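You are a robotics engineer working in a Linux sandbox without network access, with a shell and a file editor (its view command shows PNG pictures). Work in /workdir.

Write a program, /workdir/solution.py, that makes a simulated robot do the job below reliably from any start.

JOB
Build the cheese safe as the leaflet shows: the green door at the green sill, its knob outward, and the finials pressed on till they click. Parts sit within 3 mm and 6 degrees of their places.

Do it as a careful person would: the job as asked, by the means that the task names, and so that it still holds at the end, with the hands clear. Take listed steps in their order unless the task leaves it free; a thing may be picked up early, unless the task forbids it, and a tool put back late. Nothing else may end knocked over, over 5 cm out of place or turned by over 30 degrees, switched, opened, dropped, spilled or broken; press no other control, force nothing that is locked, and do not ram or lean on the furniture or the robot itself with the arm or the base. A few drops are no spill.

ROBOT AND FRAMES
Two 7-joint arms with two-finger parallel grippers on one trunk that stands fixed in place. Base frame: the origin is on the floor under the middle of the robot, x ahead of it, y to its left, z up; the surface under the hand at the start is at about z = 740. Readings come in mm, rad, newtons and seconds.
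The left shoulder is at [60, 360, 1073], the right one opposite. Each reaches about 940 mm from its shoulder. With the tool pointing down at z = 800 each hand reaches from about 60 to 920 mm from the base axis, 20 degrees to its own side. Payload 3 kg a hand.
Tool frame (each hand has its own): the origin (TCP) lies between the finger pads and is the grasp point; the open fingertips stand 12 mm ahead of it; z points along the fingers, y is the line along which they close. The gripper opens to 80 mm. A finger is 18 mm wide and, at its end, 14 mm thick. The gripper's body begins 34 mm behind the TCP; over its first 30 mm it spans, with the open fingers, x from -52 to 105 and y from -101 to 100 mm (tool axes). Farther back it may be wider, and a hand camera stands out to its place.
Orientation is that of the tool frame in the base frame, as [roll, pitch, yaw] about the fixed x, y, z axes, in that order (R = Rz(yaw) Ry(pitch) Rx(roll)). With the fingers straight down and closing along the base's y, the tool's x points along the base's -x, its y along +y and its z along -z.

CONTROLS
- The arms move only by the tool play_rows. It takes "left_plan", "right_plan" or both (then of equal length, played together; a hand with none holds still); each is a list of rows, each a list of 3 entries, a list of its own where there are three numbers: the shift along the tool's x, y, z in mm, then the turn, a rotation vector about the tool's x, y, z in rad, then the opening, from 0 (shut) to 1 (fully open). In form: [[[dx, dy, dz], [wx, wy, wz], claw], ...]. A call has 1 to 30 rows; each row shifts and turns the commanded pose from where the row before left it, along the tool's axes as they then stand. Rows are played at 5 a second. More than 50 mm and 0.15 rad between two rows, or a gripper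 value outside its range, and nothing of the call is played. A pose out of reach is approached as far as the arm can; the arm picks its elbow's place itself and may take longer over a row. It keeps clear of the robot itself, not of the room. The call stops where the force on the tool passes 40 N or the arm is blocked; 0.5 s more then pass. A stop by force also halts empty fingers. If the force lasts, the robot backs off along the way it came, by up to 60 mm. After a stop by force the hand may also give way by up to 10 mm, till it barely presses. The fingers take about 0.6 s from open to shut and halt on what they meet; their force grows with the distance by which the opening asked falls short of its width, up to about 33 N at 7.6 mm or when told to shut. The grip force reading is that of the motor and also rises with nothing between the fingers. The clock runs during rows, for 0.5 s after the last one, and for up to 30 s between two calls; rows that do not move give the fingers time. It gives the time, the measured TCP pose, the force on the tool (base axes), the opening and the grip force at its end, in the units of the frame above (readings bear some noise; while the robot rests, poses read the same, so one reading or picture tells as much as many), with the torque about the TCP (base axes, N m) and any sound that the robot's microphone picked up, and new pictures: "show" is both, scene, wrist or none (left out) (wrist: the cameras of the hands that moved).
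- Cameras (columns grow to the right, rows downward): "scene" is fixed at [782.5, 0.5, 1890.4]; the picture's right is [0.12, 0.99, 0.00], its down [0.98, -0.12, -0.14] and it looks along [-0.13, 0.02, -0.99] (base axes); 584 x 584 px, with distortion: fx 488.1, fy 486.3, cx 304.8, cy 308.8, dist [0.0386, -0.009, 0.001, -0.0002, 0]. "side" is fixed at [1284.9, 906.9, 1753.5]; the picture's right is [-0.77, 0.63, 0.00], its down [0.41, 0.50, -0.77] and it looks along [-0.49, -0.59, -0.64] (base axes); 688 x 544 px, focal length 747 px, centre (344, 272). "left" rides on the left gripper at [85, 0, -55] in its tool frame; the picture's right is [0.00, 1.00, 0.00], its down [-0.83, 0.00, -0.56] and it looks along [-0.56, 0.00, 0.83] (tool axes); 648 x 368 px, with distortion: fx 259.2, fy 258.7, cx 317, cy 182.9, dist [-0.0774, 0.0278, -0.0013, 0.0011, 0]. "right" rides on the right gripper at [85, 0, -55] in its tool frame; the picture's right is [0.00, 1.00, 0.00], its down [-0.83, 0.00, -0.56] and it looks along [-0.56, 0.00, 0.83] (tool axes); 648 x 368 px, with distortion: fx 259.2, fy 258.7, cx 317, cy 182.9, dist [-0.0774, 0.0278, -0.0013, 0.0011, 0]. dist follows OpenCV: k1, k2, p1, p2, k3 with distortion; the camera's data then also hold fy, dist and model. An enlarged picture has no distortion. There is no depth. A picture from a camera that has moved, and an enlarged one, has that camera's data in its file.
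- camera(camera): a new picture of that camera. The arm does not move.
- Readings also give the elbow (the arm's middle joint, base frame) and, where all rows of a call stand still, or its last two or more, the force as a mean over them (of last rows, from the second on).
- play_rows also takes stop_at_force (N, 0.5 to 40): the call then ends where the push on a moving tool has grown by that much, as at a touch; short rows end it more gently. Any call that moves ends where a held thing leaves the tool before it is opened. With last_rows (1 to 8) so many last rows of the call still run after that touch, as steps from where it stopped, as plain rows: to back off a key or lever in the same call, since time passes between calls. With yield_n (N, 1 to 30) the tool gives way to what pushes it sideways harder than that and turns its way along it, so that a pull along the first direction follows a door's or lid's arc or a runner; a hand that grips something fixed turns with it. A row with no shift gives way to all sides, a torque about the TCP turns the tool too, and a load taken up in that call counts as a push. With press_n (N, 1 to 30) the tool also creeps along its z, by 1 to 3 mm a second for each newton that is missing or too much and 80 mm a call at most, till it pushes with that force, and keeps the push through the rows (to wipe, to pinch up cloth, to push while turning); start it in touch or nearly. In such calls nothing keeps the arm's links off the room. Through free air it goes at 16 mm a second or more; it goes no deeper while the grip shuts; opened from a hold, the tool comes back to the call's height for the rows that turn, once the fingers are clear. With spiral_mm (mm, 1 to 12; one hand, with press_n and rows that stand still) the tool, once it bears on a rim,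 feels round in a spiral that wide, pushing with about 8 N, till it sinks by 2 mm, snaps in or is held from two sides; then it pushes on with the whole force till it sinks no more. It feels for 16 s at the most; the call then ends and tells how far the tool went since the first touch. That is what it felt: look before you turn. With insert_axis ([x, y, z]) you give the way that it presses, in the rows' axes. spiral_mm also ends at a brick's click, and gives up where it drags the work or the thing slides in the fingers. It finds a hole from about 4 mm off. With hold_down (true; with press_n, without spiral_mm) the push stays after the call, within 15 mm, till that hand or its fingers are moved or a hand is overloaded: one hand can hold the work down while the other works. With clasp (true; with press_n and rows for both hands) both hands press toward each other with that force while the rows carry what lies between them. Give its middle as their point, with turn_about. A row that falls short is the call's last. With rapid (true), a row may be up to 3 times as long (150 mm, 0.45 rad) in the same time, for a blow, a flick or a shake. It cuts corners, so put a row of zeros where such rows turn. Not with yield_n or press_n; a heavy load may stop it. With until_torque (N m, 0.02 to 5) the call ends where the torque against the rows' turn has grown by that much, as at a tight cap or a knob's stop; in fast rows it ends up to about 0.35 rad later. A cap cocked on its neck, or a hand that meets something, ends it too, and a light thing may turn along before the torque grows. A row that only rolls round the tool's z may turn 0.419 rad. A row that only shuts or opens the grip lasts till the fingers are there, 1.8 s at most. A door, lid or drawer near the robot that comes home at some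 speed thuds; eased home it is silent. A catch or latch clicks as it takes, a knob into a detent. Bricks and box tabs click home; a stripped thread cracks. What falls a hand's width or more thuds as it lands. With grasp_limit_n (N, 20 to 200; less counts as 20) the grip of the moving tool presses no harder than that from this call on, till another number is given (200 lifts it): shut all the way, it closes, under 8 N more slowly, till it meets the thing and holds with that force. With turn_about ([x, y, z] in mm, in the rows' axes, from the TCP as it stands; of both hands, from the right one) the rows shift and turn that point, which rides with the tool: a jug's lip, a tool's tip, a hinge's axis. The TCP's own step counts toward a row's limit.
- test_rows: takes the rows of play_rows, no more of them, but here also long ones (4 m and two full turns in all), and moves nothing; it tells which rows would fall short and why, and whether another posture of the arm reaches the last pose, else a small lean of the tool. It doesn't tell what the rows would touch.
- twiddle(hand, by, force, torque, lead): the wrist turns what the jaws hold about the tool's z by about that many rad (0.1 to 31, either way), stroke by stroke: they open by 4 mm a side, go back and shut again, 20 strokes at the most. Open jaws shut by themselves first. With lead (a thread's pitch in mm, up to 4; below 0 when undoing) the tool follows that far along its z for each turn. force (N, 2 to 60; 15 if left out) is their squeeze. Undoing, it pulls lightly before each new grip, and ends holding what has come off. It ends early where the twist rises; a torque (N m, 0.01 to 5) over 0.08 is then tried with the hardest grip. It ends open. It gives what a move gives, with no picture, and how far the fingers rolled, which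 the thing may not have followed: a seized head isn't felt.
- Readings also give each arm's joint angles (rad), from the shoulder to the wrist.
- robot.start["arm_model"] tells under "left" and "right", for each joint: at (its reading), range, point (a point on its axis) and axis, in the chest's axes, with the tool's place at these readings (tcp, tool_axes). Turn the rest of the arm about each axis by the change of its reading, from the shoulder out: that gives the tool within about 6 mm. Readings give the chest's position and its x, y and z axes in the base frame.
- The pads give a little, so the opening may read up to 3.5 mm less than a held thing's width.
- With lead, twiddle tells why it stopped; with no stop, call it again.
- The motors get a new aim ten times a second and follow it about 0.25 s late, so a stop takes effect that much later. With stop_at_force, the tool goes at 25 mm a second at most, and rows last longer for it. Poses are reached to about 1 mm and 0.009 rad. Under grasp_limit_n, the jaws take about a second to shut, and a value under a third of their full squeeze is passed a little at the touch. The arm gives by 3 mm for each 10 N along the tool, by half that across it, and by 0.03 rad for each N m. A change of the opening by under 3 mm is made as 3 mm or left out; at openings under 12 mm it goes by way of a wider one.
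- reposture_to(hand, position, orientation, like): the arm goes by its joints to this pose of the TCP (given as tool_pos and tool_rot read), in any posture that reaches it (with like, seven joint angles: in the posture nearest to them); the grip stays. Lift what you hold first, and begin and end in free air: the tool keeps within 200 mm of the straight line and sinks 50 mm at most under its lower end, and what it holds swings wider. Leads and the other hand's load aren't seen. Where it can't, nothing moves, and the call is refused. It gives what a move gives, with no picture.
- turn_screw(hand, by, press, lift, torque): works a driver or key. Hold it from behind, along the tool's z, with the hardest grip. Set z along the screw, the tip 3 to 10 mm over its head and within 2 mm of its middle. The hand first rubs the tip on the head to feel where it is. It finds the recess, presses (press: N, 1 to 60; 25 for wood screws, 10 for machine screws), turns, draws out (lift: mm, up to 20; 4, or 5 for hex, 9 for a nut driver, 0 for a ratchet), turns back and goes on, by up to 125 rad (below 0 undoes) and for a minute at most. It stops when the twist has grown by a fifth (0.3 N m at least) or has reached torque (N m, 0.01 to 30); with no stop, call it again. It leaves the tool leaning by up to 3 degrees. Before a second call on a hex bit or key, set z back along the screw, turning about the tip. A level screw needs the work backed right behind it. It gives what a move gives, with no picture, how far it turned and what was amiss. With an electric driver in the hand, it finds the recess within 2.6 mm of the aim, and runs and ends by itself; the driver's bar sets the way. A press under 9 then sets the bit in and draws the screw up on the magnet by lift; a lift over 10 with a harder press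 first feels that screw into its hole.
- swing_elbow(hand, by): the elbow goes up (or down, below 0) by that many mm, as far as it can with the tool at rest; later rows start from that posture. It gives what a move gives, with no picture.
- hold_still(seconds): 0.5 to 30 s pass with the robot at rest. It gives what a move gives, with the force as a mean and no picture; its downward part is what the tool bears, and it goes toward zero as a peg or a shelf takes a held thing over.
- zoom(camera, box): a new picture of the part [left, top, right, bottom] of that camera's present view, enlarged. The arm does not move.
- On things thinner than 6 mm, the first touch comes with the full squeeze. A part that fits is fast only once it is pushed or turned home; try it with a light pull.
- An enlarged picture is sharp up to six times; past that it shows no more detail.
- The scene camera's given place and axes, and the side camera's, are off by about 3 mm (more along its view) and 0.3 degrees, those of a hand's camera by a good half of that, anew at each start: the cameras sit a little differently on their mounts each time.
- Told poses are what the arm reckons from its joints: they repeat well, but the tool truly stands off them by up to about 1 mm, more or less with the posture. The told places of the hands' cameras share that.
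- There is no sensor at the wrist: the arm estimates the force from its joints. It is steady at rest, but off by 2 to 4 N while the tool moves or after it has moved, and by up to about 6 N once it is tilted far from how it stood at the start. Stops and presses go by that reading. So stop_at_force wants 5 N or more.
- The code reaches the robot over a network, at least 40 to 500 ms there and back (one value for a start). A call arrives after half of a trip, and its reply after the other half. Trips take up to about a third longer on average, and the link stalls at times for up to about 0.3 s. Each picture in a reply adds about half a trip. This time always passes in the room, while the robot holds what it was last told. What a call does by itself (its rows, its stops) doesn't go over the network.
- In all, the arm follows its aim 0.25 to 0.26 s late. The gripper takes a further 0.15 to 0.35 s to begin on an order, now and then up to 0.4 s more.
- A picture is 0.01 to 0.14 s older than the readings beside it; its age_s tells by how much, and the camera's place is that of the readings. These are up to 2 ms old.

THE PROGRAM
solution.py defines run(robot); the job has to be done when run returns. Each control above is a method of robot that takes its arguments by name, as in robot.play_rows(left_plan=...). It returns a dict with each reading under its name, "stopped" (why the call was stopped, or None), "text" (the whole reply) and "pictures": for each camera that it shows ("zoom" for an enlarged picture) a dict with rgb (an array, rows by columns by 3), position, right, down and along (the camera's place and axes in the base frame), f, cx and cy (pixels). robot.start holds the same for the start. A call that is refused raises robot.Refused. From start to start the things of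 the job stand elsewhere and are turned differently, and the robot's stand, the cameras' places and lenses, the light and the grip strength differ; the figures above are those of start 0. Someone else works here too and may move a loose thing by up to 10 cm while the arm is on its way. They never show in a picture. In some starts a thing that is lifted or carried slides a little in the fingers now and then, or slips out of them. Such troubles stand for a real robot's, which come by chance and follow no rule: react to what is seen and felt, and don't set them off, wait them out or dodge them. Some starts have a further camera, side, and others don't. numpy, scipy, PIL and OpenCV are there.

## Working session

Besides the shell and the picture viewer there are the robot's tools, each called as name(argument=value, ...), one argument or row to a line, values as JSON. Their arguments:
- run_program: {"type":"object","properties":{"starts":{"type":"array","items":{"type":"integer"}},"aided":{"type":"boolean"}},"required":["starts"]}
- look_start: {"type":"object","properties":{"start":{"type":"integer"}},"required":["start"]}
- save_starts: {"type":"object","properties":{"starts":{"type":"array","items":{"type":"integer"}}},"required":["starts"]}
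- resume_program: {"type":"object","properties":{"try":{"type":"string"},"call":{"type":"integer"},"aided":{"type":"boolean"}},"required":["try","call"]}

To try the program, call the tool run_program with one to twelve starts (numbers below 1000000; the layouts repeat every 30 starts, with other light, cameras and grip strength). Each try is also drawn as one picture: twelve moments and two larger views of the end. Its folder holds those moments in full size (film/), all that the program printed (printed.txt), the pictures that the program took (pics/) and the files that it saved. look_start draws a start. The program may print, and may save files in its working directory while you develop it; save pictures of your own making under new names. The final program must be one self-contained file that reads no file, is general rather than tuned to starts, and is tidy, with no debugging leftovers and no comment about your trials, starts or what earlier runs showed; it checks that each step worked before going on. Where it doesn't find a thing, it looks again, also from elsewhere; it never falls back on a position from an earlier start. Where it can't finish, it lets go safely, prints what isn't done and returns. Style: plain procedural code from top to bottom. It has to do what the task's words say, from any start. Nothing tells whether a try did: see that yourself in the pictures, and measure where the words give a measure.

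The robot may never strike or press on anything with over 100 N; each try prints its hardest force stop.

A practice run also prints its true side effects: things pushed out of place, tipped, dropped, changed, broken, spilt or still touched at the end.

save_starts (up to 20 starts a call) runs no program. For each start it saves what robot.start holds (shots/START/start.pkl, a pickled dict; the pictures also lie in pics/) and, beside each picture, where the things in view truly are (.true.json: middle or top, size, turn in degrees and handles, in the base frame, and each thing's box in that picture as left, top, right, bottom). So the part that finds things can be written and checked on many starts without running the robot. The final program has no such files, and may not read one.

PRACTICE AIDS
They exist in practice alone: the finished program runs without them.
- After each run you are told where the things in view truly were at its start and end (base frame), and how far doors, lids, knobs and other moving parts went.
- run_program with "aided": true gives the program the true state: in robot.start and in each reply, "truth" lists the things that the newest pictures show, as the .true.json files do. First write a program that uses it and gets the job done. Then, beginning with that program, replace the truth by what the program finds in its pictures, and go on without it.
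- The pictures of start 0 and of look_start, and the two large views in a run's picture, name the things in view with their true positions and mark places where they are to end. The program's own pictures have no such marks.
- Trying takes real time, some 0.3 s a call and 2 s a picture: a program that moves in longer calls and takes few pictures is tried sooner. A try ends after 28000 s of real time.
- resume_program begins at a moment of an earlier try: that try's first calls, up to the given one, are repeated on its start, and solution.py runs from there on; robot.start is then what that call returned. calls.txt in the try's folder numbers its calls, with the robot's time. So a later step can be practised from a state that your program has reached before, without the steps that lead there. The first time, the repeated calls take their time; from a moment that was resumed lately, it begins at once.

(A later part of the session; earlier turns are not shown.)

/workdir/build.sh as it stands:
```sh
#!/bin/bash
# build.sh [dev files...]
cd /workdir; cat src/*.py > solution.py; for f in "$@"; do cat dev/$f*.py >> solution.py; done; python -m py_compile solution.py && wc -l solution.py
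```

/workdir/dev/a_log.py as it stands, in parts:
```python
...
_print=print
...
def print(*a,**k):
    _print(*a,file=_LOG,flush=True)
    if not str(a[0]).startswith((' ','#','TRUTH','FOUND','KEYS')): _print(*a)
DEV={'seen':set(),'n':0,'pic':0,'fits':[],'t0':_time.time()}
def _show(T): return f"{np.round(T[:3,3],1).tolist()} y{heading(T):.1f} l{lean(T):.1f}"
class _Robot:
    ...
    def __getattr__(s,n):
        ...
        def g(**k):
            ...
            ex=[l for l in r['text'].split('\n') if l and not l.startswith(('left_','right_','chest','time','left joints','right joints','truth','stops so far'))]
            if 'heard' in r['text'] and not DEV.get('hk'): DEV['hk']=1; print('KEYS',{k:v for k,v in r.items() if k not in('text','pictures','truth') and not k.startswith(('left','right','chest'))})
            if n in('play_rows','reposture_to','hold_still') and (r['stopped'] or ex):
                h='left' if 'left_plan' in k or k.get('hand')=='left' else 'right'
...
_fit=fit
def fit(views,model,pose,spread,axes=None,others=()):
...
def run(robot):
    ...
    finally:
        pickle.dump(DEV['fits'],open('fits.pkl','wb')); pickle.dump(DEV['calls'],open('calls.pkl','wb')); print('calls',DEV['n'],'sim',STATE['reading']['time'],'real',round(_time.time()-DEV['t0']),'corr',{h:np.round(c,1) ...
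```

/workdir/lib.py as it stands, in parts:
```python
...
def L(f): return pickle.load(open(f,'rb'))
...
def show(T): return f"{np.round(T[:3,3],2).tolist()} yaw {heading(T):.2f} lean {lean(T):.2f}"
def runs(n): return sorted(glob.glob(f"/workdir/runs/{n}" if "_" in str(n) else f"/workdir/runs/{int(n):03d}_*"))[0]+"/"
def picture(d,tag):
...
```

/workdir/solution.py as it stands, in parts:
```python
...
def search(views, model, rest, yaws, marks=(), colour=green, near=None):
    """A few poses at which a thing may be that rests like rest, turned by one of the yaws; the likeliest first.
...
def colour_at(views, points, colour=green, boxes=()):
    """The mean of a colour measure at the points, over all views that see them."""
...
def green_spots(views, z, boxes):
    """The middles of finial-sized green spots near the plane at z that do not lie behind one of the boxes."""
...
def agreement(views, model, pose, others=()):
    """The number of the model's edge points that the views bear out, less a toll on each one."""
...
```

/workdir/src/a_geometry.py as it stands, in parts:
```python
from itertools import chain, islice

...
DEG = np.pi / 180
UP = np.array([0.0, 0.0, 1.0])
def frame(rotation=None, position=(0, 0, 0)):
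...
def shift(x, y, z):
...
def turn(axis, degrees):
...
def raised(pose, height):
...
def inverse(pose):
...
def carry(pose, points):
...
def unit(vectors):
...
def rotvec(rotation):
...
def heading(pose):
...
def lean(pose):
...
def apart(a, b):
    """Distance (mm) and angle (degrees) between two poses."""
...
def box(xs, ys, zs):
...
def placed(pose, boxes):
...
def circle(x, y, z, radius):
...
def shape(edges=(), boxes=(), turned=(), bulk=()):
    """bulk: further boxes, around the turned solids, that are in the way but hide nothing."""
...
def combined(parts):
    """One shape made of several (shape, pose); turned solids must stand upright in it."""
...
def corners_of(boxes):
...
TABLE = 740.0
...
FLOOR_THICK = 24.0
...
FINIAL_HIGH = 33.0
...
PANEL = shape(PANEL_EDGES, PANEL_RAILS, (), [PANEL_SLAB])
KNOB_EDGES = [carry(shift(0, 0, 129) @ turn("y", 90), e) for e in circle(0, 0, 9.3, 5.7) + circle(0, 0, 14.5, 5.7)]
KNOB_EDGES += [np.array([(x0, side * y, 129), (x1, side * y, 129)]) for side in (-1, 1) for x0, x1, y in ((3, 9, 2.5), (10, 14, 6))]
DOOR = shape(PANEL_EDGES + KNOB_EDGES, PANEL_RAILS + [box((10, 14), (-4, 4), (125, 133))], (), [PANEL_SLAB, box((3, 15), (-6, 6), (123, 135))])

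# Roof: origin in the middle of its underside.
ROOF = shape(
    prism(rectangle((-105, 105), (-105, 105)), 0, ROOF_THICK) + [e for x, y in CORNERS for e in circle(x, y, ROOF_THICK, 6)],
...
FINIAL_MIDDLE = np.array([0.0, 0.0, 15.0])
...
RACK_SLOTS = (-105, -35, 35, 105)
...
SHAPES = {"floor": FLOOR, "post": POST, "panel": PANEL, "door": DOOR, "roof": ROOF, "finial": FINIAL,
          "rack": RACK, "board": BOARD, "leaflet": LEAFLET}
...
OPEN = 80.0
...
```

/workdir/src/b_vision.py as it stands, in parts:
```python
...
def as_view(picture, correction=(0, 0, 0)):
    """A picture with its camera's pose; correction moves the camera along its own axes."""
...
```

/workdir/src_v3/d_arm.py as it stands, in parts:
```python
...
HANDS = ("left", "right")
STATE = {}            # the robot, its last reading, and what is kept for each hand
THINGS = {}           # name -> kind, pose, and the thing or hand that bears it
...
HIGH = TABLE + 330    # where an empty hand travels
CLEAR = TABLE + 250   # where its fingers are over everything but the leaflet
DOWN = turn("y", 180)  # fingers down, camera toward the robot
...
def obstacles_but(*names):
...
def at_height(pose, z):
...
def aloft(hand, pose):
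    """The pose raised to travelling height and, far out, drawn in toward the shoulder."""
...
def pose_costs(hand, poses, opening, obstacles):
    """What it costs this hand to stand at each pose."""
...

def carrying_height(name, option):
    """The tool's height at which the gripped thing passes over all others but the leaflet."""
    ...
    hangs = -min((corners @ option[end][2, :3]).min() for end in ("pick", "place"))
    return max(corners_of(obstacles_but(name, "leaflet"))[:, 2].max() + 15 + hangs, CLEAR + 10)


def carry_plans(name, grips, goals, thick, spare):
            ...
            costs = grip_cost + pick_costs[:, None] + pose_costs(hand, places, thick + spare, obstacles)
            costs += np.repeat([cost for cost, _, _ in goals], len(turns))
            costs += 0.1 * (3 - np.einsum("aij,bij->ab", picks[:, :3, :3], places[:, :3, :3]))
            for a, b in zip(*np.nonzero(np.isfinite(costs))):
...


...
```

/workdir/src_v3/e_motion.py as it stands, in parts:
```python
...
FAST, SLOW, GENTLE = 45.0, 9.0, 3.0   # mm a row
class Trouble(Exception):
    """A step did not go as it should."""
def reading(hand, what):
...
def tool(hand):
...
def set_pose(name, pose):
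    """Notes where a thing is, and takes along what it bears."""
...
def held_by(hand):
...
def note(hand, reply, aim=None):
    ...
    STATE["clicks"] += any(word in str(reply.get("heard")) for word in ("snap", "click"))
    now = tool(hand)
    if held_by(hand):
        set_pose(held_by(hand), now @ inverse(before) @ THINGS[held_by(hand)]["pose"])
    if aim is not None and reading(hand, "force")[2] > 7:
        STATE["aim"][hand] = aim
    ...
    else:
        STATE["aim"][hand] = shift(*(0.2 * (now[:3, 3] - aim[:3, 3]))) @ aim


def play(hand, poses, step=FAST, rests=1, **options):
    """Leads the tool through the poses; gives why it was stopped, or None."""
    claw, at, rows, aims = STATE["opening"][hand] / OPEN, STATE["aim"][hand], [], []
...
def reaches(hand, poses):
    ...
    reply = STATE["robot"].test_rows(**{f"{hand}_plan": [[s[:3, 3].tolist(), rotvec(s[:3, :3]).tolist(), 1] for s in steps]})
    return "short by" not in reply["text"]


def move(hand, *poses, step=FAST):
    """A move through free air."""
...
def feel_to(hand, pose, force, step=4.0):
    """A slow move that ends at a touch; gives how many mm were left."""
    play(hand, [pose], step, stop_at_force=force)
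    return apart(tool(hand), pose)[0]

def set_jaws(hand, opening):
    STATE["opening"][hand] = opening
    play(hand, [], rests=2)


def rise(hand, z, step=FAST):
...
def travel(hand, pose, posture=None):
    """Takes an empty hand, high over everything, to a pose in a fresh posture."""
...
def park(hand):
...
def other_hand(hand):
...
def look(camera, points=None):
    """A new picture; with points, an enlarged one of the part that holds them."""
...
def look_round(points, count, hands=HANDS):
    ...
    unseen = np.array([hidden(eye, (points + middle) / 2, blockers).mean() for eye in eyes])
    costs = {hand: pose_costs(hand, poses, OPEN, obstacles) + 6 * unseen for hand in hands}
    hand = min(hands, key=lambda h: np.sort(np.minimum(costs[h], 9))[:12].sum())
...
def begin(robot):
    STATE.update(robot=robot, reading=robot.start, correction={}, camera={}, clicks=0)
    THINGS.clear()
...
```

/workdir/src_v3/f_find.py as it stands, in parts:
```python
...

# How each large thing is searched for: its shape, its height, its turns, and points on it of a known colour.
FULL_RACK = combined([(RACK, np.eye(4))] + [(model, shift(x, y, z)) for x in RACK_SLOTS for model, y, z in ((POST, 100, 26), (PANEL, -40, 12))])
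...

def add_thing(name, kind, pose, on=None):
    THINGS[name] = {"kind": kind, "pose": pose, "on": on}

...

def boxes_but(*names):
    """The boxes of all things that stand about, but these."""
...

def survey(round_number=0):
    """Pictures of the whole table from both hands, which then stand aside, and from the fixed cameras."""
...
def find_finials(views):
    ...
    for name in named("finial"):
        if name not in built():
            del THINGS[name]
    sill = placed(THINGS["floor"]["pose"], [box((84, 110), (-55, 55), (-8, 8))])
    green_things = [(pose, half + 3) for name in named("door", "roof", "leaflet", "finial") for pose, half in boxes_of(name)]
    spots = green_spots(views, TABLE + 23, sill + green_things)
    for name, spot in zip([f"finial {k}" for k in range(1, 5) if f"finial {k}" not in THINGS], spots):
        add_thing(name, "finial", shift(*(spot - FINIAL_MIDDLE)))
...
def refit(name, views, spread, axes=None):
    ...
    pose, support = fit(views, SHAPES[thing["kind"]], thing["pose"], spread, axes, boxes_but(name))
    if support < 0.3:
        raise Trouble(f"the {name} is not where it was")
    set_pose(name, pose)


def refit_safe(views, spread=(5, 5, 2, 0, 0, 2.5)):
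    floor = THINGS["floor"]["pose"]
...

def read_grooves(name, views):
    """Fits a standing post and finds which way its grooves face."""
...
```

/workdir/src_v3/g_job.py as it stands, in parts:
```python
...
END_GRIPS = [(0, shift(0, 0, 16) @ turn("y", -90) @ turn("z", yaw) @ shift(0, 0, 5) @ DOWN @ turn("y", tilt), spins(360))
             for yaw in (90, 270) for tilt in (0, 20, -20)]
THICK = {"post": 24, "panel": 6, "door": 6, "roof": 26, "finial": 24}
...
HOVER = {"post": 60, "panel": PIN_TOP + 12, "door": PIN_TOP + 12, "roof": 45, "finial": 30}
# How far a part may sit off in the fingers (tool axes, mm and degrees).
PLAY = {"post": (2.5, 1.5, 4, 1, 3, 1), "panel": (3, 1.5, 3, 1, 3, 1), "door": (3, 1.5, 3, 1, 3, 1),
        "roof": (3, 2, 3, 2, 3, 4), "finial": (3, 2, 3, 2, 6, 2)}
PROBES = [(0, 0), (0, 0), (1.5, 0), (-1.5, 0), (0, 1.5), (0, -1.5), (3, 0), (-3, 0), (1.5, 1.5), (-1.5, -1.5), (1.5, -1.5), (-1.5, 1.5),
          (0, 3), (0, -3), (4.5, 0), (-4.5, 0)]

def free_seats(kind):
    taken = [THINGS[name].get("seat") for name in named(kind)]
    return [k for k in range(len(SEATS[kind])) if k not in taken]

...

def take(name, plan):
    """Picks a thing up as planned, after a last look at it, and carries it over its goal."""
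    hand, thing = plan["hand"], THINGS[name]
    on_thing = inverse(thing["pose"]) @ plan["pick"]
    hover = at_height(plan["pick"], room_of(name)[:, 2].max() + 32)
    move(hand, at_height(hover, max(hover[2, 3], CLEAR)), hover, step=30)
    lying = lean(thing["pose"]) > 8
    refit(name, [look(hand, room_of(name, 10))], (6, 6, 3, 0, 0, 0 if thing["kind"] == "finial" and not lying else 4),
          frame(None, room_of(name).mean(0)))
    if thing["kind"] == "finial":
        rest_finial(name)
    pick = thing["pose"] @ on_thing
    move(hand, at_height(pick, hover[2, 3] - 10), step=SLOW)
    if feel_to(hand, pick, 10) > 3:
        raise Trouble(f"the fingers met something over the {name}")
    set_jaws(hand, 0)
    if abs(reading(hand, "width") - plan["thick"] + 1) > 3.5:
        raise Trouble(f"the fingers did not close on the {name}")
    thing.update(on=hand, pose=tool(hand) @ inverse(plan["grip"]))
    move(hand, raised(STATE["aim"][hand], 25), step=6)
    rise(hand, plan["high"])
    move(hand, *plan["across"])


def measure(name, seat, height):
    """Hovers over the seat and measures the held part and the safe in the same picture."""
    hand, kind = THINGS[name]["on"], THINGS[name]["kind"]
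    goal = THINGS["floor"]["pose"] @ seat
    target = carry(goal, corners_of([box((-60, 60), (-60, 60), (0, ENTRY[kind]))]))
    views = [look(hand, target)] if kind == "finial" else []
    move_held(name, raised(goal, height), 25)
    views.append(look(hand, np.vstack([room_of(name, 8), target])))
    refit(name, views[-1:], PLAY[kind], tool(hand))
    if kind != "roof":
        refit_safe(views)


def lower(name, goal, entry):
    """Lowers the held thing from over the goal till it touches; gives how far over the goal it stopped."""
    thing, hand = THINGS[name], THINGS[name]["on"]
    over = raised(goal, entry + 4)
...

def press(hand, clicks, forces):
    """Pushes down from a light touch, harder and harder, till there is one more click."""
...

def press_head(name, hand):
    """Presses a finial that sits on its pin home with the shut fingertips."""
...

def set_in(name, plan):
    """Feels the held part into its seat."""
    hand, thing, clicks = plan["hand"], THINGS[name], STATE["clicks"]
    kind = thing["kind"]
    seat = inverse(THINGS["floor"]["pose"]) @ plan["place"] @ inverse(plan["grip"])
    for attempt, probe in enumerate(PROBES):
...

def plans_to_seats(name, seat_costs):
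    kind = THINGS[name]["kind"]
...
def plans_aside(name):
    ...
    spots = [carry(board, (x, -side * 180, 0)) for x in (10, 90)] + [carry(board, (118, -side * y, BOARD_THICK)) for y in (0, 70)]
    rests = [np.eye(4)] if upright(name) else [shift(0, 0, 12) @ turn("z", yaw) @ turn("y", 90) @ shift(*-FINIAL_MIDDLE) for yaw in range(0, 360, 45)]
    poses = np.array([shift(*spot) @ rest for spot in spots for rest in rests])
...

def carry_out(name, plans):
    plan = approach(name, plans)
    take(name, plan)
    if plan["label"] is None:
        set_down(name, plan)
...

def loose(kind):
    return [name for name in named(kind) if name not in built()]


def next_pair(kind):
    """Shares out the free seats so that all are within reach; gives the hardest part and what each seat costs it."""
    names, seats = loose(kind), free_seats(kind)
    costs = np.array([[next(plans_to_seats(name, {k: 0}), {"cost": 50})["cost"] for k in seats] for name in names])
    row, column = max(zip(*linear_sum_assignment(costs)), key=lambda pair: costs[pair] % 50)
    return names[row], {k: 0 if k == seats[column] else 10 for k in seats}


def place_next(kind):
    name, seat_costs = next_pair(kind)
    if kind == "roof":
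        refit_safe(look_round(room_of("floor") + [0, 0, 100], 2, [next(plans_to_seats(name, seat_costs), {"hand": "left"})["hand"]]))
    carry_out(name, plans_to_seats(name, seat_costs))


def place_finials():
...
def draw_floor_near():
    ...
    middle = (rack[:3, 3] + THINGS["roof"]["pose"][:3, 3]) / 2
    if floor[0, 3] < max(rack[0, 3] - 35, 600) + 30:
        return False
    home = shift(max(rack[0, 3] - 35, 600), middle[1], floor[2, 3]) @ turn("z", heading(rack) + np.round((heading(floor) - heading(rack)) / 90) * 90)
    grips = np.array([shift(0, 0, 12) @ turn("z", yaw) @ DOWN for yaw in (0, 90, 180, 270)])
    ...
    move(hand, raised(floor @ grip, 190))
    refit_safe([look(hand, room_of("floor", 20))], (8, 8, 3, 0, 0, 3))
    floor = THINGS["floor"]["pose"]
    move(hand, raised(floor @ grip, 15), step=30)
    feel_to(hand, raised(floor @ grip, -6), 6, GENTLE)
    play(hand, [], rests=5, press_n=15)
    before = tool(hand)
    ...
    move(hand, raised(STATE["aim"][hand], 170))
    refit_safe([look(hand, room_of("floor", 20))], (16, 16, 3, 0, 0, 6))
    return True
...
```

View /workdir/pics/a.png

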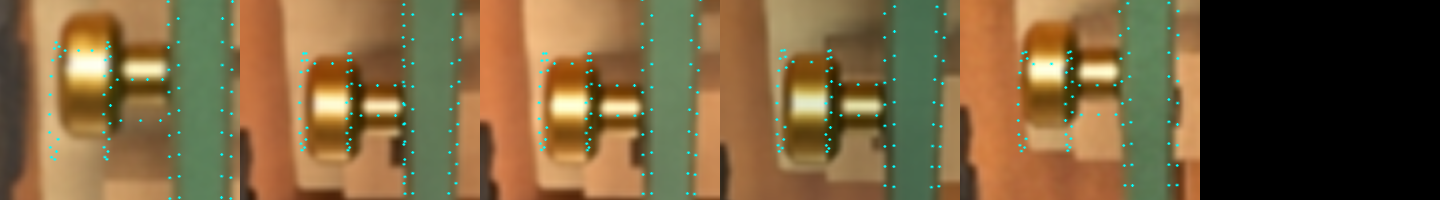

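```bash
cd /workdir; python - <<'E'
def sub(p,*pairs):
    s=open(p).read()
    for a,b in pairs:
        assert s.count(a)==1,(p,a,s.count(a))
        s=s.replace(a,b)
    open(p,'w').write(s)
sub('src/a_geometry.py',("from itertools import chain, islice","from itertools import islice"),
 ("circle(0, 0, 14.5, 5.7)","circle(0, 0, 14, 5.7)"),("(10, 14, 6))]","(10, 13.5, 6))]"),("box((10, 14), (-4, 4), (125, 133))","box((10, 13.5), (-4, 4), (125, 133))"),
 ("\n# Roof: origin",'KNOB = shape(KNOB_EDGES, DOOR["boxes"])\n\n# Roof: origin'))
sub('src/d_arm.py',
 ('''.max() + 15 + hangs, CLEAR + 10)''','''.max() + 30 + hangs, CLEAR + 10)'''),
 ('''            costs += np.repeat([cost for cost, _, _ in goals], len(turns))
''','''            costs += np.repeat([cost for cost, _, _ in goals], len(turns)) + variety(costs.shape)
'''),
 ('''def carrying_height(''','''def variety(size):
    """Random costs, so that a step that keeps failing is tried in other ways."""
    return STATE["dice"].random(size) * np.clip(STATE["setbacks"] - 1, 0, 3)


def carrying_height('''))
sub('src/e_motion.py',
 ('''        STATE["aim"][hand] = shift(*(0.2 * (now[:3, 3] - aim[:3, 3]))) @ aim
''','''        STATE["aim"][hand] = shift(*(0.2 * (now[:3, 3] - aim[:3, 3]))) @ aim
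    if held and reading(hand, "width") < 2:
        del THINGS[held]
        raise Trouble(f"the {held} slipped out of the fingers")
'''),
 ('''    now = tool(hand)
    if held_by(hand):
        set_pose(held_by(hand), now @ inverse(before) @ THINGS[held_by(hand)]["pose"])
''','''    now, held = tool(hand), held_by(hand)
    if held:
        set_pose(held, now @ inverse(before) @ THINGS[held]["pose"])
'''),
 ('''    play(hand, [], rests=2)
''','''    if play(hand, [], rests=2):
        play(hand, [], rests=2)
'''),
 ('''    play(hand, [pose], step, stop_at_force=force)
    return apart(tool(hand), pose)[0]''','''    play(hand, [pose], step, stop_at_force=force)
    return apart(tool(hand), pose)[0]'''),
 ('''    return "short by" not in reply["text"]''','''    return "every row is in reach" in reply["text"]'''),
 ('''+ 6 * unseen for hand in hands}''','''+ 6 * unseen + variety(len(poses)) for hand in hands}'''),
 ('''camera={}, clicks=0)''','''camera={}, clicks=0, setbacks=0, dice=np.random.default_rng(0))'''))

s=open('src/f_find.py').read()
a=s.index('def survey('); b=s.index('def read_grooves(')
s=s[:a]+'''def survey(round_number):
    """Pictures of the whole table from both hands, which then stand aside, and from the fixed cameras."""
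    views = []
    for hand, side in zip(HANDS, (1, -1)):
        park(other_hand(hand))
        STATE["opening"][hand] = OPEN
        for x, yaw in ((520, 0), (660, -160 * side)):
            travel(hand, shift(x, side * (200 + 90 * (round_number % 3)), HIGH + 110) @ turn("z", yaw) @ DOWN)
            views.append(look(hand))
        park(hand)
    return views + [look(camera) for camera in STATE["camera"] if camera not in HANDS]


def find(kind, views, near=None):
    """The pose of a large thing, or None."""
    model, height, turns, marks, colour = SEARCHES[kind]
    found = []
    for guess in search(views, model, shift(0, 0, TABLE + height), range(0, turns, 3), marks, colour, near):
        pose, support = fit(views, model, guess, (8, 8, 3, 0, 0, 4))
        if support > 0.28 and (not marks or colour_at(views, carry(pose, marks), colour) > 0.35):
            found.append((support, at_height(pose, TABLE + height)))
    return max(found, key=lambda f: f[0])[1] if found else None


def find_kit(views, patient):
    """Finds the floor, the rack with its parts, the roof on its board and the leaflet."""
    poses = {kind: find(kind, views) for kind in ("floor", "roof", "rack")}
    for kind, radius in (("board", 130), ("leaflet", 400)):
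        poses[kind] = None if poses["roof"] is None else find(kind, views, (poses["roof"][:3, 3], radius))
    for kind, pose in poses.items():
        if pose is None and (kind != "leaflet" or patient):
            raise Trouble(f"the {kind} was not found")
    if carry(inverse(poses["board"]), poses["roof"][:3, 3])[0] > 0:
        poses["board"] = poses["board"] @ turn("z", 180)
    for kind, pose in poses.items():
        if pose is not None:
            add_thing(kind, kind, pose)
    for k, x in enumerate(RACK_SLOTS, 1):
        add_thing(f"post {k}", "post", poses["rack"] @ shift(x, 100, 26))
        add_thing(*((f"panel {k}", "panel") if k < 4 else ("door", "door")), poses["rack"] @ shift(x, -40, 12))


def find_finials(views):
    """Notes roughly where the loose finials are."""
    for name in loose("finial"):
        del THINGS[name]
    sill = placed(THINGS["floor"]["pose"], [box((84, 110), (-55, 55), (-8, 8))])
    green_things = [(pose, half + 3) for name in named("door", "roof", "leaflet", "finial") for pose, half in boxes_of(name)]
    spots = green_spots(views, TABLE + 23, sill + green_things)
    for name, spot in zip(missing("finial"), spots):
        add_thing(name, "finial", shift(*(spot - FINIAL_MIDDLE)))


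def refit(name, views, spread, axes=None, starts=None, least=0.28):
    """Puts right what is noted of a thing that should be about where it was, or at one of the starts."""
    thing = THINGS[name]
    if thing["on"] in HANDS:
        views = [dict(view, hiders=view["hands"]) for view in views]
    pose, support = best_fit(views, SHAPES[thing["kind"]], starts or [thing["pose"]], spread, axes, boxes_but(name))
    if support < least:
        raise Trouble(f"the {name} is not where it was")
    set_pose(name, pose)


def refit_held(name, view):
    """Finds how a held thing sits in the fingers; it may have slid down or tipped in them."""
    thing, hand = THINGS[name], tool(THINGS[name]["on"])
    starts = [raised(hand @ turn("y", tip) @ inverse(hand) @ thing["pose"], -slide) for slide in (0, 7, 14, 21, 28) for tip in (0, -7, 7)]
    refit(name, [view], PLAY[thing["kind"]], hand, starts)


def safe_shape():
    return combined([(SHAPES[THINGS[name]["kind"]], inverse(THINGS["floor"]["pose"]) @ THINGS[name]["pose"]) for name in ["floor"] + built()])


def refit_safe(views, guesses=(), spread=(5, 5, 2, 0, 0, 2.5)):
    floor = THINGS["floor"]["pose"]
    pose, support = best_fit(views, safe_shape(), [floor, *guesses], spread, None, boxes_but("floor", *built()))
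    if support < 0.28:
        raise Trouble("the safe is not where it was")
    set_pose("floor", pose)


def find_safe(views):
    """Finds the safe, as far as it is built, anywhere near where it was."""
    floor = THINGS["floor"]["pose"]
    yaws = heading(floor) + np.arange(-42, 43, 3)
    refit_safe(views, search(views, safe_shape(), shift(0, 0, TABLE + FLOOR_THICK), yaws, near=(floor[:3, 3], 150)), (8, 8, 3, 0, 0, 4))
    set_pose("floor", at_height(THINGS["floor"]["pose"], TABLE + FLOOR_THICK))


'''+s[b:]
s=s.replace('''def add_thing(name, kind, pose, on=None):
    THINGS[name] = {"kind": kind, "pose": pose, "on": on}''','''def add_thing(name, kind, pose):
    THINGS[name] = {"kind": kind, "pose": pose, "on": None}''')
s=s.replace('''def boxes_but(''','''def loose(kind):
    return [name for name in named(kind) if name not in built()]


def missing(*kinds):
    return [name for name in PARTS if name.split()[0] in kinds and name not in THINGS]


def upright(name):
    return lean(THINGS[name]["pose"]) < 8


def boxes_but(''')
s=s.replace('''# How each large thing''','''PARTS = [f"post {k}" for k in (1, 2, 3, 4)] + [f"panel {k}" for k in (1, 2, 3)] + ["door", "roof"] + [f"finial {k}" for k in (1, 2, 3, 4)]
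# How far a part may sit off in the fingers (tool axes, mm and degrees).
PLAY = {"post": (2.5, 1.5, 4, 1, 3, 1), "panel": (4, 1.5, 4, 1, 3.5, 1), "door": (4, 1.5, 4, 1, 3.5, 1),
        "roof": (3, 2, 4, 2, 3.5, 4), "finial": (3, 2, 4, 2, 6, 2)}
# How each large thing''')
s=s.replace('''    if support < 0.3:
        raise Trouble(f"the {name} is not where it was")
    set_pose(name, pose)


def top_under''','''    if support < 0.28:
        raise Trouble(f"the {name} is not where it was")
    THINGS[name].update(pose=pose, read=True)


def top_under''')
open('src/f_find.py','w').write(s)

s=open('src/g_job.py').read()
s=s.replace('''# How far a part may sit off in the fingers (tool axes, mm and degrees).
PLAY = {"post": (2.5, 1.5, 4, 1, 3, 1), "panel": (3, 1.5, 3, 1, 3, 1), "door": (3, 1.5, 3, 1, 3, 1),
        "roof": (3, 2, 3, 2, 3, 4), "finial": (3, 2, 3, 2, 6, 2)}
''','')
s=s.replace("for yaw in (90, 270) for tilt in (0, 20, -20)]","for yaw in (90, 270) for tilt in (0, 10, -10, 20, -20, 30, -30)]")
a=s.index('def take('); b=s.index('def press(hand')
s=s[:a]+'''def take(name, plan):
    """Picks a thing up as planned, after a last look at it, and carries it over its goal."""
    hand, thing = plan["hand"], THINGS[name]
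    on_thing = inverse(thing["pose"]) @ plan["pick"]
    hover = at_height(plan["pick"], room_of(name)[:, 2].max() + 32)
    move(hand, at_height(hover, max(hover[2, 3], CLEAR)), hover, step=30)
    views = [look(hand, room_of(name, 10))]
    refit(name, views, (6, 6, 2, 0, 0, 0 if thing["kind"] == "finial" and upright(name) else 4), frame(None, room_of(name).mean(0)))
    if thing["kind"] == "finial":
        rest_finial(name)
    if name == "door" and agreement(views, KNOB, thing["pose"] @ turn("z", 180)) > max(agreement(views, KNOB, thing["pose"]), 0):
        set_pose(name, thing["pose"] @ turn("z", 180))
        raise Trouble("the door's knob is on its other side")
    pick = thing["pose"] @ on_thing
    move(hand, at_height(pick, hover[2, 3] - 10), step=SLOW)
    if feel_to(hand, pick, 10) > 3:
        raise Trouble(f"the fingers met something over the {name}")
    set_jaws(hand, 0)
    if abs(reading(hand, "width") - plan["thick"] + 1) > 3.5:
        raise Trouble(f"the fingers did not close on the {name}")
    thing.update(on=hand, pose=tool(hand) @ inverse(plan["grip"]))
    thing["way back"] = dict(plan, home=thing["pose"])
    move(hand, raised(STATE["aim"][hand], 25), step=6)
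    rise(hand, plan["high"])
    move(hand, *plan["across"])


def measure(name, seat, earlier=()):
    """Measures the held part and, unless that hides it, the safe in one picture."""
    hand, kind = THINGS[name]["on"], THINGS[name]["kind"]
    target = carry(THINGS["floor"]["pose"] @ seat, corners_of([box((-60, 60), (-60, 60), (0, ENTRY[kind]))]))
    view = look(hand, np.vstack([room_of(name, 8), target]))
    refit_held(name, view)
    if kind != "roof":
        refit_safe([*earlier, view])
    return view


def lower(name, goal, entry, probe=(0, 0)):
    """Lowers the held thing on to the goal, off by the probe, and tells whether it got there; if not, it is lifted clear again."""
    thing, hand = THINGS[name], THINGS[name]["on"]
    side = unit(tool(hand)[:3, 1] * [1, 1, 0])
    over = shift(*(probe[0] * np.cross(side, UP) + probe[1] * side + (entry + 4) * UP)) @ goal
    if feel_to(hand, over @ inverse(thing["pose"]) @ tool(hand), 10) < 2.5:
        miss = (over[:3, 3] - thing["pose"][:3, 3]) * [1, 1, 0]
        if np.abs(miss).max() > 0.6:
            move(hand, shift(*miss) @ STATE["aim"][hand])
        feel_to(hand, raised(STATE["aim"][hand], -entry - 13), 8)
    height = thing["pose"][2, 3] - goal[2, 3]
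    if abs(height) > 6:
        move(hand, raised(STATE["aim"][hand], max(entry + 6 - height, 6)), step=SLOW)
    if height < -6:
        raise Trouble(f"there is nothing under the {name}")
    return height < 6


def let_go(name, opening):
    hand = THINGS[name]["on"]
    THINGS[name]["on"] = None
    set_jaws(hand, opening)
    move(hand, raised(STATE["aim"][hand], 40), step=SLOW)


def note_seat(name):
    """Counts a part as built if it sits in a free seat, and tells whether it does."""
    thing = THINGS[name]
    for k in free_seats(thing["kind"]):
        for pose in THINGS["floor"]["pose"] @ SEATS[thing["kind"]][k] @ GRIPS[thing["kind"]][0][2]:
            mm, degrees = apart(pose, thing["pose"])
            if mm < 6 and degrees < 20:
                thing.update(pose=pose, on="floor", seat=k)
                STATE["setbacks"] = 0
                return True
    return False


def check_seat(name, views):
    """Looks whether a part that was let go sits in its seat or has stuck higher up."""
    thing = THINGS[name]
    starts = [raised(thing["pose"], height) for height in (0, *np.arange(10, min(ENTRY[thing["kind"]], 30) + 5, 6))]
    refit(name, views, (3, 3, 3, 1, 1, 0 if thing["kind"] == "finial" else 2), None, starts, 0.2)
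    return note_seat(name)


'''+s[b:]
a=s.index('def press_head('); b=s.index('def plans_to_seats(')
s=s[:a]+'''def press_head(name):
    """Presses a finial that sits on its pin home with the shut fingertips."""
    head = carry(THINGS[name]["pose"], [0, 0, FINIAL_HIGH + 12])
    poses = np.array([shift(*head) @ turn("z", yaw) @ DOWN @ turn("y", tilt) for tilt in (0, 15, -15, 30) for yaw in range(0, 360, 30)])
    costs = np.array([pose_costs(hand, poses, 0, obstacles_but(name)) + np.repeat([0, 1, 1, 3], 12) + variety(48) for hand in HANDS])
    which, best = np.unravel_index(costs.argmin(), costs.shape)
    hand, pose, clicks = HANDS[which], poses[best], STATE["clicks"]
    park(other_hand(hand))
    STATE["opening"][hand] = 0
    travel(hand, aloft(hand, pose))
    move(hand, raised(pose, 40), raised(pose, 15), step=25)
    feel_to(hand, raised(pose, -4), 6, GENTLE)
    THINGS[name]["clicked"] = press(hand, clicks, (22, 30, 38, 48))
    move(hand, raised(STATE["aim"][hand], 30), step=SLOW)
    if not THINGS[name]["clicked"]:
        raise Trouble(f"the {name} did not click")


def set_in(name, plan):
    """Feels the held part into its seat, lets go and checks it."""
    hand, thing, clicks = plan["hand"], THINGS[name], STATE["clicks"]
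    kind = thing["kind"]
    seat = inverse(THINGS["floor"]["pose"]) @ plan["place"] @ inverse(plan["grip"])
    from_high = measure(name, seat)
    for attempt, probe in enumerate(PROBES):
        if attempt < 2 or attempt % 2 == 0:
            move_held(name, raised(THINGS["floor"]["pose"] @ seat, HOVER[kind] + 7 * (attempt % 3)), 25)
            measure(name, seat, [from_high] if kind == "finial" else [])
        if lower(name, THINGS["floor"]["pose"] @ seat, ENTRY[kind], probe):
            break
    else:
        raise Trouble(f"the {name} would not go in")
    thing["clicked"] = kind == "finial" and press(hand, clicks, (20, 28, 35))
    let_go(name, plan["opening"])
    thing["pose"] = THINGS["floor"]["pose"] @ seat
    if not check_seat(name, [look(hand, room_of(name, 15))]):
        raise Trouble(f"the {name} does not sit in its place")


def set_down(name, plan):
    """Sets the held thing down on the planned spot."""
    goal = plan["place"] @ inverse(plan["grip"])
    move_held(name, raised(goal, 40), 25)
    refit_held(name, look(plan["hand"], room_of(name, 15)))
    if not lower(name, goal, 4):
        raise Trouble(f"something is in the way of the {name}")
    let_go(name, plan["opening"])


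def put_back(name):
    """Returns a held thing to where it was taken; if that has failed before, sets it down where it is."""
    hand, plan = THINGS[name]["on"], THINGS[name].pop("way back", None)
    if plan:
        way = [at_height(plan["pick"], plan["high"]), *plan["across"]]
        nearest = np.argmin([sum(apart(pose, at_height(tool(hand), plan["high"]))) for pose in way])
        rise(hand, plan["high"], 20)
        move(hand, *way[nearest::-1])
        move_held(name, raised(plan["home"], 45), 25)
        any(lower(name, plan["home"], 18, probe) for probe in PROBES)
    feel_to(hand, raised(STATE["aim"][hand], TABLE - room_of(name)[:, 2].min()), 6)
    let_go(name, reading(hand, "width") + 14)


def free_hands():
    for hand in HANDS:
        if held_by(hand):
            put_back(held_by(hand))
        elif tool(hand)[2, 3] < CLEAR - 5:
            set_jaws(hand, min(max(STATE["opening"][hand], reading(hand, "width") + 12), OPEN))
            play(hand, [raised(STATE["aim"][hand], 40)], SLOW)


'''+s[b:]
s=s.replace('''def loose(kind):
    return [name for name in named(kind) if name not in built()]


''','')
s=s.replace('''def carry_out(name, plans):
    plan = approach(name, plans)
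''','''def carry_out(name, plans):
    plan = approach(name, plans)
    STATE["in work"] = name
''').replace('''        set_in(name, plan)


def next_pair''','''        set_in(name, plan)
    STATE["in work"] = None


def next_pair''')
s=s.replace('''def place_next(kind):
    name, seat_costs = next_pair(kind)
''','''def place_next(kind):
    unread = [name for name in loose("post") if not THINGS[name].get("read")]
    views = look_round(np.vstack([room_of(name) for name in unread]), 2) if unread else []
    for name in unread:
        read_grooves(name, views)
    name, seat_costs = next_pair(kind)
''')
s=s.replace('''        if name not in built():
            inspect_finial(name)
''','''        if name not in built():
            inspect_finial(name)
    for name in named("finial"):
        if not THINGS[name].get("clicked"):
            press_head(name)
''')
s=s.replace('''rests = [np.eye(4)] if upright(name) else [shift(0, 0, 12) @ turn("z", yaw) @ turn("y", 90) @ shift(*-FINIAL_MIDDLE) for yaw in range(0, 360, 45)]''','''rests = [np.eye(4)] if upright(name) else [shift(0, 0, 12) @ turn("z", yaw) @ turn("y", 90) @ shift(*-FINIAL_MIDDLE) for yaw in range(0, 360, 45)]''')
s=s.replace('''    if floor[0, 3] < max(rack[0, 3] - 35, 600) + 30:
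        return False
''','''    if built() or floor[0, 3] < max(rack[0, 3] - 35, 600) + 30:
        return
''')
s=s.replace('''    refit_safe([look(hand, room_of("floor", 20))], (8, 8, 3, 0, 0, 3))
    floor = THINGS["floor"]["pose"]
''','''    find_safe([look(hand, room_of("floor", 60))])
    if apart(floor, THINGS["floor"]["pose"])[0] > 12:
        return
    floor = THINGS["floor"]["pose"]
''')
s=s.replace("press_n=15","press_n=20")
a=s.index('    refit_safe([look(hand, room_of("floor", 20))], (16, 16')
s=s[:a]+'''    find_safe([look(hand, room_of("floor", 80))])


def take_stock(round_number):
    """Looks over the table for the safe and for each part whose place is in doubt."""
    views = survey(round_number)
    if not THINGS:
        find_kit(views, round_number < 2)
    else:
        find_safe(views)
    name = STATE.pop("in work", None)
    if name in THINGS and name not in built():
        close = look_round(room_of(name, 15), 2)
        try:
            check_seat(name, close)
        except Trouble:
            del THINGS[name]
    for name in missing("post", "panel", "door", "roof"):
        find_stray(name, views)
    find_finials(views)


def find_stray(name, views):
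    pose = find("roof", views) if name == "roof" else None
    if pose is None:
        raise Trouble(f"the {name} was not found")
    add_thing(name, "roof", pose)


def build():
    for _ in range(4):
        draw_floor_near()
    if loose("roof"):
        clear_strays()
    for kind in ("post", "panel", "door", "roof"):
        while loose(kind):
            place_next(kind)
    place_finials()
    if missing("finial"):
        raise Trouble("a finial was not found")


def run(robot):
    begin(robot)
    for hand in HANDS:
        calibrate(hand)
    for round_number in range(ROUNDS):
        try:
            free_hands()
            take_stock(round_number)
            build()
            break
        except (Trouble, robot.Refused) as trouble:
            print("Taking stock again:", trouble)
            STATE["setbacks"] += 1
        if STATE["setbacks"] > PATIENCE:
            break
    for step in (free_hands, free_hands, lambda: park("left"), lambda: park("right")):
        try:
            step()
        except (Trouble, robot.Refused) as trouble:
            print("While drawing back:", trouble)
    undone = [name for name in PARTS if name not in built() or (name in named("finial") and not THINGS[name].get("clicked"))]
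    print("Not in place: " + ", ".join(undone) if undone else "The cheese safe is built.")
'''
s=s.replace('''

def free_seats(''','''ROUNDS = 40           # how often the work may be taken up again in all
PATIENCE = 8          # and how often without a part coming into place


def free_seats(''')
open('src/g_job.py','w').write(s)
E
cat > dev/c_diag.py <<'E'
def _truth_dump(tag):
    t=[]
    for c in STATE['camera']:
        if c not in HANDS: STATE['robot'].camera(camera=c); t+=DEV['truth'] or []
    t={(x['name'],str(x.get('centre'))):x for x in t}.values()
    print('TRUTH',tag,'; '.join(f"{x['name'].split()[-1]} {[int(v) for v in x['centre']]} {x.get('yaw') or 0:.0f}"+(f" t{x['tilt']}" if x.get('tilt') else '') for x in t if 'centre' in x and x['name'].split()[-1] in('floor','post','panel','door','roof','finial')))
_ts=take_stock
def take_stock(n):
    DEV['quiet']=n==0
    try: _ts(n)
    finally:
        DEV['quiet']=False
        if n: _truth_dump('at stock'); pickle.dump((THINGS,STATE['arm']),open(f'things{n}.pkl','wb'))
    print('FOUND','; '.join(f"{n} {_show(t['pose'])}" for n,t in THINGS.items() if 'seat' not in t and (n.split()[0] not in('post','panel','door') or t['pose'][2,2]<.99)))
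_find=find
def find(kind,views,near=None):
    P=_find(kind,views,near)
    m=SEARCHES[kind]
    print('    find',kind,None if P is None else (round(_fit(views,m[0],P,(1,1,3,0,0,.5))[1],2), float(round(colour_at(views,carry(P,m[3]),m[4]),2)) if m[3] else ''))
    return P
_rg=read_grooves
def read_grooves(name,views):
    DEV['quiet']=True
    try: _rg(name,views)
    finally: DEV['quiet']=False
    P=THINGS[name]['pose']; print('    grooves',name,_show(P))
_fi=finial_in
def finial_in(views,point):
    DEV['quiet']=True; P=_fi(views,point); DEV['quiet']=False
    print('    finial_in',[v['tag'] for v in views],np.round(point).tolist(),None if P is None else (np.round(carry(P,[0,0,16.5]),1).tolist(),np.round(P[:3,2],2).tolist()))
    return P
_bf=best_fit
def best_fit(views,model,starts,spread,axes=None,others=()):
    q=DEV.get('quiet'); DEV['quiet']=True
    P,s=_bf(views,model,starts,spread,axes,others); DEV['quiet']=q
    pose=starts[0]; A=pose if axes is None else axes; D=inverse(A)@P@inverse(pose)@A
    kind=next((k for k,m in SHAPES.items() if m is model),'comb')
    print(f"    fit{len(DEV['fits'])} {kind}{'' if len(starts)==1 else 'H' if len(starts)==15 else '*'} {[v.get('tag') for v in views]} s{s:.2f} d{np.round(D[:3,3],1).tolist()} r{np.round(rotvec(D[:3,:3])/DEG,1).tolist()} -> {_show(P)}")
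    if len(starts)==15 and (apart(D,np.eye(4))[0]>5 or apart(D,np.eye(4))[1]>4): print(f"SLID {kind} #{DEV['n']} s{s:.2f} d{np.round(D[:3,3],1).tolist()} r{np.round(rotvec(D[:3,:3])/DEG,1).tolist()}")
    DEV['fits'].append(dict(views=[{k:x for k,x in v.items() if k!='rgb'} for v in views],model=kind if kind!='comb' else model,pose=pose,starts=starts,spread=spread,axes=axes,others=others,result=P))
    return P,s
PATIENCE=2
E
python - <<'E'
p='/workdir/dev/a_log.py'; s=open(p).read()
s=s.replace("""            if 'heard' in r['text'] and not DEV.get('hk'): DEV['hk']=1; print('KEYS',{k:v for k,v in r.items() if k not in('text','pictures','truth') and not k.startswith(('left','right','chest'))})
""","")
s=s.replace("""    if not str(a[0]).startswith((' ','#','TRUTH','FOUND','KEYS')): _print(*a)""","""    if not str(a[0]).startswith((' ','#','TRUTH','FOUND','KEYS')): _print(*a,f"#{DEV['n']}")""")
s=s.replace(""",'corr',{h:np.round(c,1).tolist() for h,c in STATE['correction'].items()})""",")")
open(p,'w').write(s)
E
./build.sh a c; python -m pyflakes solution.py 2>/dev/null | grep -v redefin | head; cat t13.py | head -40
```

```text
1698 solution.py
from t11 import *
def mv(n,p): THINGS[n]['pose']=p['place']@inverse(p['grip'])
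for i in map(int,sys.argv[2:]):
    load2(i); out=[]; t0=time.time(); home()
    for n in named('finial'):
        if np.abs(carry(inverse(THINGS["floor"]["pose"]) @ THINGS[n]["pose"], FINIAL_MIDDLE)[:2]).max() < 230 and barred_later(n,THINGS[n]["pose"]):
            if next(plans_aside(n),None) is None:
                o=sorted(loose("finial"), key=lambda other: apart(THINGS[other]["pose"], THINGS[n]["pose"])[0])[1]; p=next(plans_aside(o),None); out.append('nb:'+desc(p))
                if p: mv(o,p)
            p=next(plans_aside(n),None); out.append('early:'+desc(p)+(f" w{p['thick']}" if p else ''))
            if p: mv(n,p)
    if sys.argv[1]=='all':
      for kind in ("post", "panel", "door", "roof"):
        while loose(kind):
            n,sc=next_pair(kind); p=next(plans_to_seats(n,sc),None); out.append(n[:2]+n[-1]+':'+desc(p))
            k=p['label'] if p else free_seats(kind)[0]; THINGS[n].update(pose=THINGS['floor']['pose']@SEATS[kind][k],seat=k)
    else: build()
    for _ in range(14):
        if not loose('finial'): break
        ways = [lambda name: plans_to_seats(name, dict.fromkeys(free_seats("finial"), 0)), plans_to_ledge, plans_aside]
        way, n = next(((way, name) for way in ways for name in loose("finial") if next(way(name), None)), (None, None))
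        if way is None: out.append('STUCK '+str([carry(THINGS[n]['pose'],FINIAL_MIDDLE).round().tolist() for n in loose('finial')])); break
        p=next(way(n)); mv(n,p); out.append('SLA'[ways.index(way)]+desc(p).replace(' ',''))
        if p['label'] is not None: THINGS[n]['seat']=p['label']
    print(i,' '.join(out),round(time.time()-t0,1),flush=True)
```

```bash
cd /workdir; cat > t22.py <<'E'
from lib import *
import lib,sys
def survey_views(n,first=2):
    d=runs(n); C=L(d+'calls.pkl'); F=L(d+'fits.pkl'); views=[]
    pics=[c for c in C if c[0] in('camera','zoom')]
    corr={}
    for h,f in zip(HANDS,F[:2]): corr[h]=(f['pose'][:3,3]-f['result'][:3,3])@f['views'][0]['pose'][:3,:3]
    for k in range(first,first+6):
        if pics[k][0]!='camera': break
        v=as_view(picture(d,k),corr.get(pics[k][1]['camera'],(0,0,0))); views.append(v)
    return views
if __name__=='__main__':
  _fit=fit
  for n in sys.argv[1:]:
    views=survey_views(n); out=[]
    def f2(*a,**k):
        P,s=_fit(*a,**k); out.append(round(s,2)); return P,s
    lib.fit=f2; THINGS.clear(); t=time.time()
    try: find_kit(views,True)
    except Trouble as e: print(e)
    print(n,len(views),[out[i:i+4] for i in range(0,len(out),4)],round(time.time()-t))
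    out.clear(); t=time.time(); find_safe(views); print('   safe',out,round(time.time()-t,1))
E
python t22.py 018_start3 018_start5 018_start6 018_start18 013_start1 013_start2 013_start4
```

```text
018_start3 6 [[0.45, 0.24, 0.27, 0.17], [0.43, 0.16, 0.14, 0.21], [0.4, 0.22, 0.22, 0.19], [0.45, 0.29, 0.21, 0.28], [0.3, 0.19, 0.22, 0.18]] 7
   safe [0.45, 0.45, 0.25, 0.27, 0.27] 0.8
018_start5 6 [[0.39, 0.28, 0.17, 0.26], [0.39, 0.18, 0.17, 0.15], [0.41, 0.23, 0.26, 0.18], [0.42, 0.25, 0.29, 0.23], [0.27, 0.17, 0.37, 0.17]] 7
   safe [0.4, 0.4, 0.26, 0.26, 0.28] 0.8
018_start6 6 [[0.39, 0.18, 0.18, 0.18], [0.34, 0.17, 0.14, 0.17], [0.36, 0.23, 0.17, 0.16], [0.38, 0.18, 0.18, 0.24], [0.29, 0.23, 0.12, 0.16]] 7
   safe [0.39, 0.39, 0.18, 0.24, 0.25] 0.8
018_start18 6 [[0.4, 0.26, 0.24, 0.18], [0.36, 0.18, 0.16, 0.13], [0.38, 0.18, 0.19, 0.18], [0.38, 0.34, 0.23, 0.28], [0.34, 0.1, 0.15, 0.21]] 7
   safe [0.4, 0.4, 0.26, 0.26, 0.29] 0.8Traceback (most recent call last):
  File "/workdir/t22.py", line 15, in <module>
    views=survey_views(n); out=[]
  File "/workdir/t22.py", line 4, in survey_views
    d=runs(n); C=L(d+'calls.pkl'); F=L(d+'fits.pkl'); views=[]
                 ~^^^^^^^^^^^^^^^
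  File "/workdir/lib.py", line 4, in L
    def L(f): return pickle.load(open(f,'rb'))
                                 ~~~~^^^^^^^^
FileNotFoundError: [Errno 2] No such file or directory: '/workdir/runs/013_start1/calls.pkl'
```

```bash
cd /workdir; cat > t23.py <<'E'
from t22 import *
for n in sys.argv[1:]:
    views=survey_views(n); roof=find('roof',views)
    model, height, turns, marks, colour = SEARCHES['leaflet']
    for guess in search(views, model, shift(0, 0, TABLE + height), range(0, turns, 3), marks, colour, (roof[:3,3],400)):
        pose, support = fit(views, model, guess, (8, 8, 3, 0, 0, 4)); print(n,show(pose),round(support,2),round(colour_at(views, carry(pose, marks), colour),2))
E
python t23.py 018_start3 018_start5 018_start6
```

```text
018_start3 [408.01, 346.16, 741.69] yaw -0.25 lean 0.00 0.3 0.62
018_start3 [408.15, 363.49, 741.94] yaw -0.20 lean 0.00 0.19 0.53
018_start3 [408.03, 323.22, 741.87] yaw -0.23 lean 0.00 0.22 0.57
018_start3 [407.91, 283.13, 741.72] yaw -0.18 lean 0.00 0.18 0.54
018_start5 [300.83, 373.55, 739.12] yaw 2.50 lean 0.00 0.27 0.59
018_start5 [406.81, 78.84, 740.29] yaw -0.03 lean 0.00 0.17 0.16
018_start5 [301.28, 363.04, 738.96] yaw 2.32 lean 0.00 0.37 0.58
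018_start5 [492.24, 373.23, 737.75] yaw -177.70 lean 0.00 0.17 0.12
018_start6 [344.59, 419.49, 736.82] yaw -0.47 lean 0.00 0.29 0.83
018_start6 [344.46, 408.68, 736.92] yaw -0.38 lean 0.00 0.23 0.85
018_start6 [347.33, 333.25, 740.01] yaw -0.31 lean 0.00 0.12 0.75
018_start6 [348.38, 361.53, 741.2] yaw -0.57 lean 0.00 0.16 0.68
```

```bash
cd /workdir; sed -i 's/if support > 0.28 and (not marks/if support > 0.24 and (not marks/' src/f_find.py; ./build.sh a c
```

```text
1698 solution.py
```

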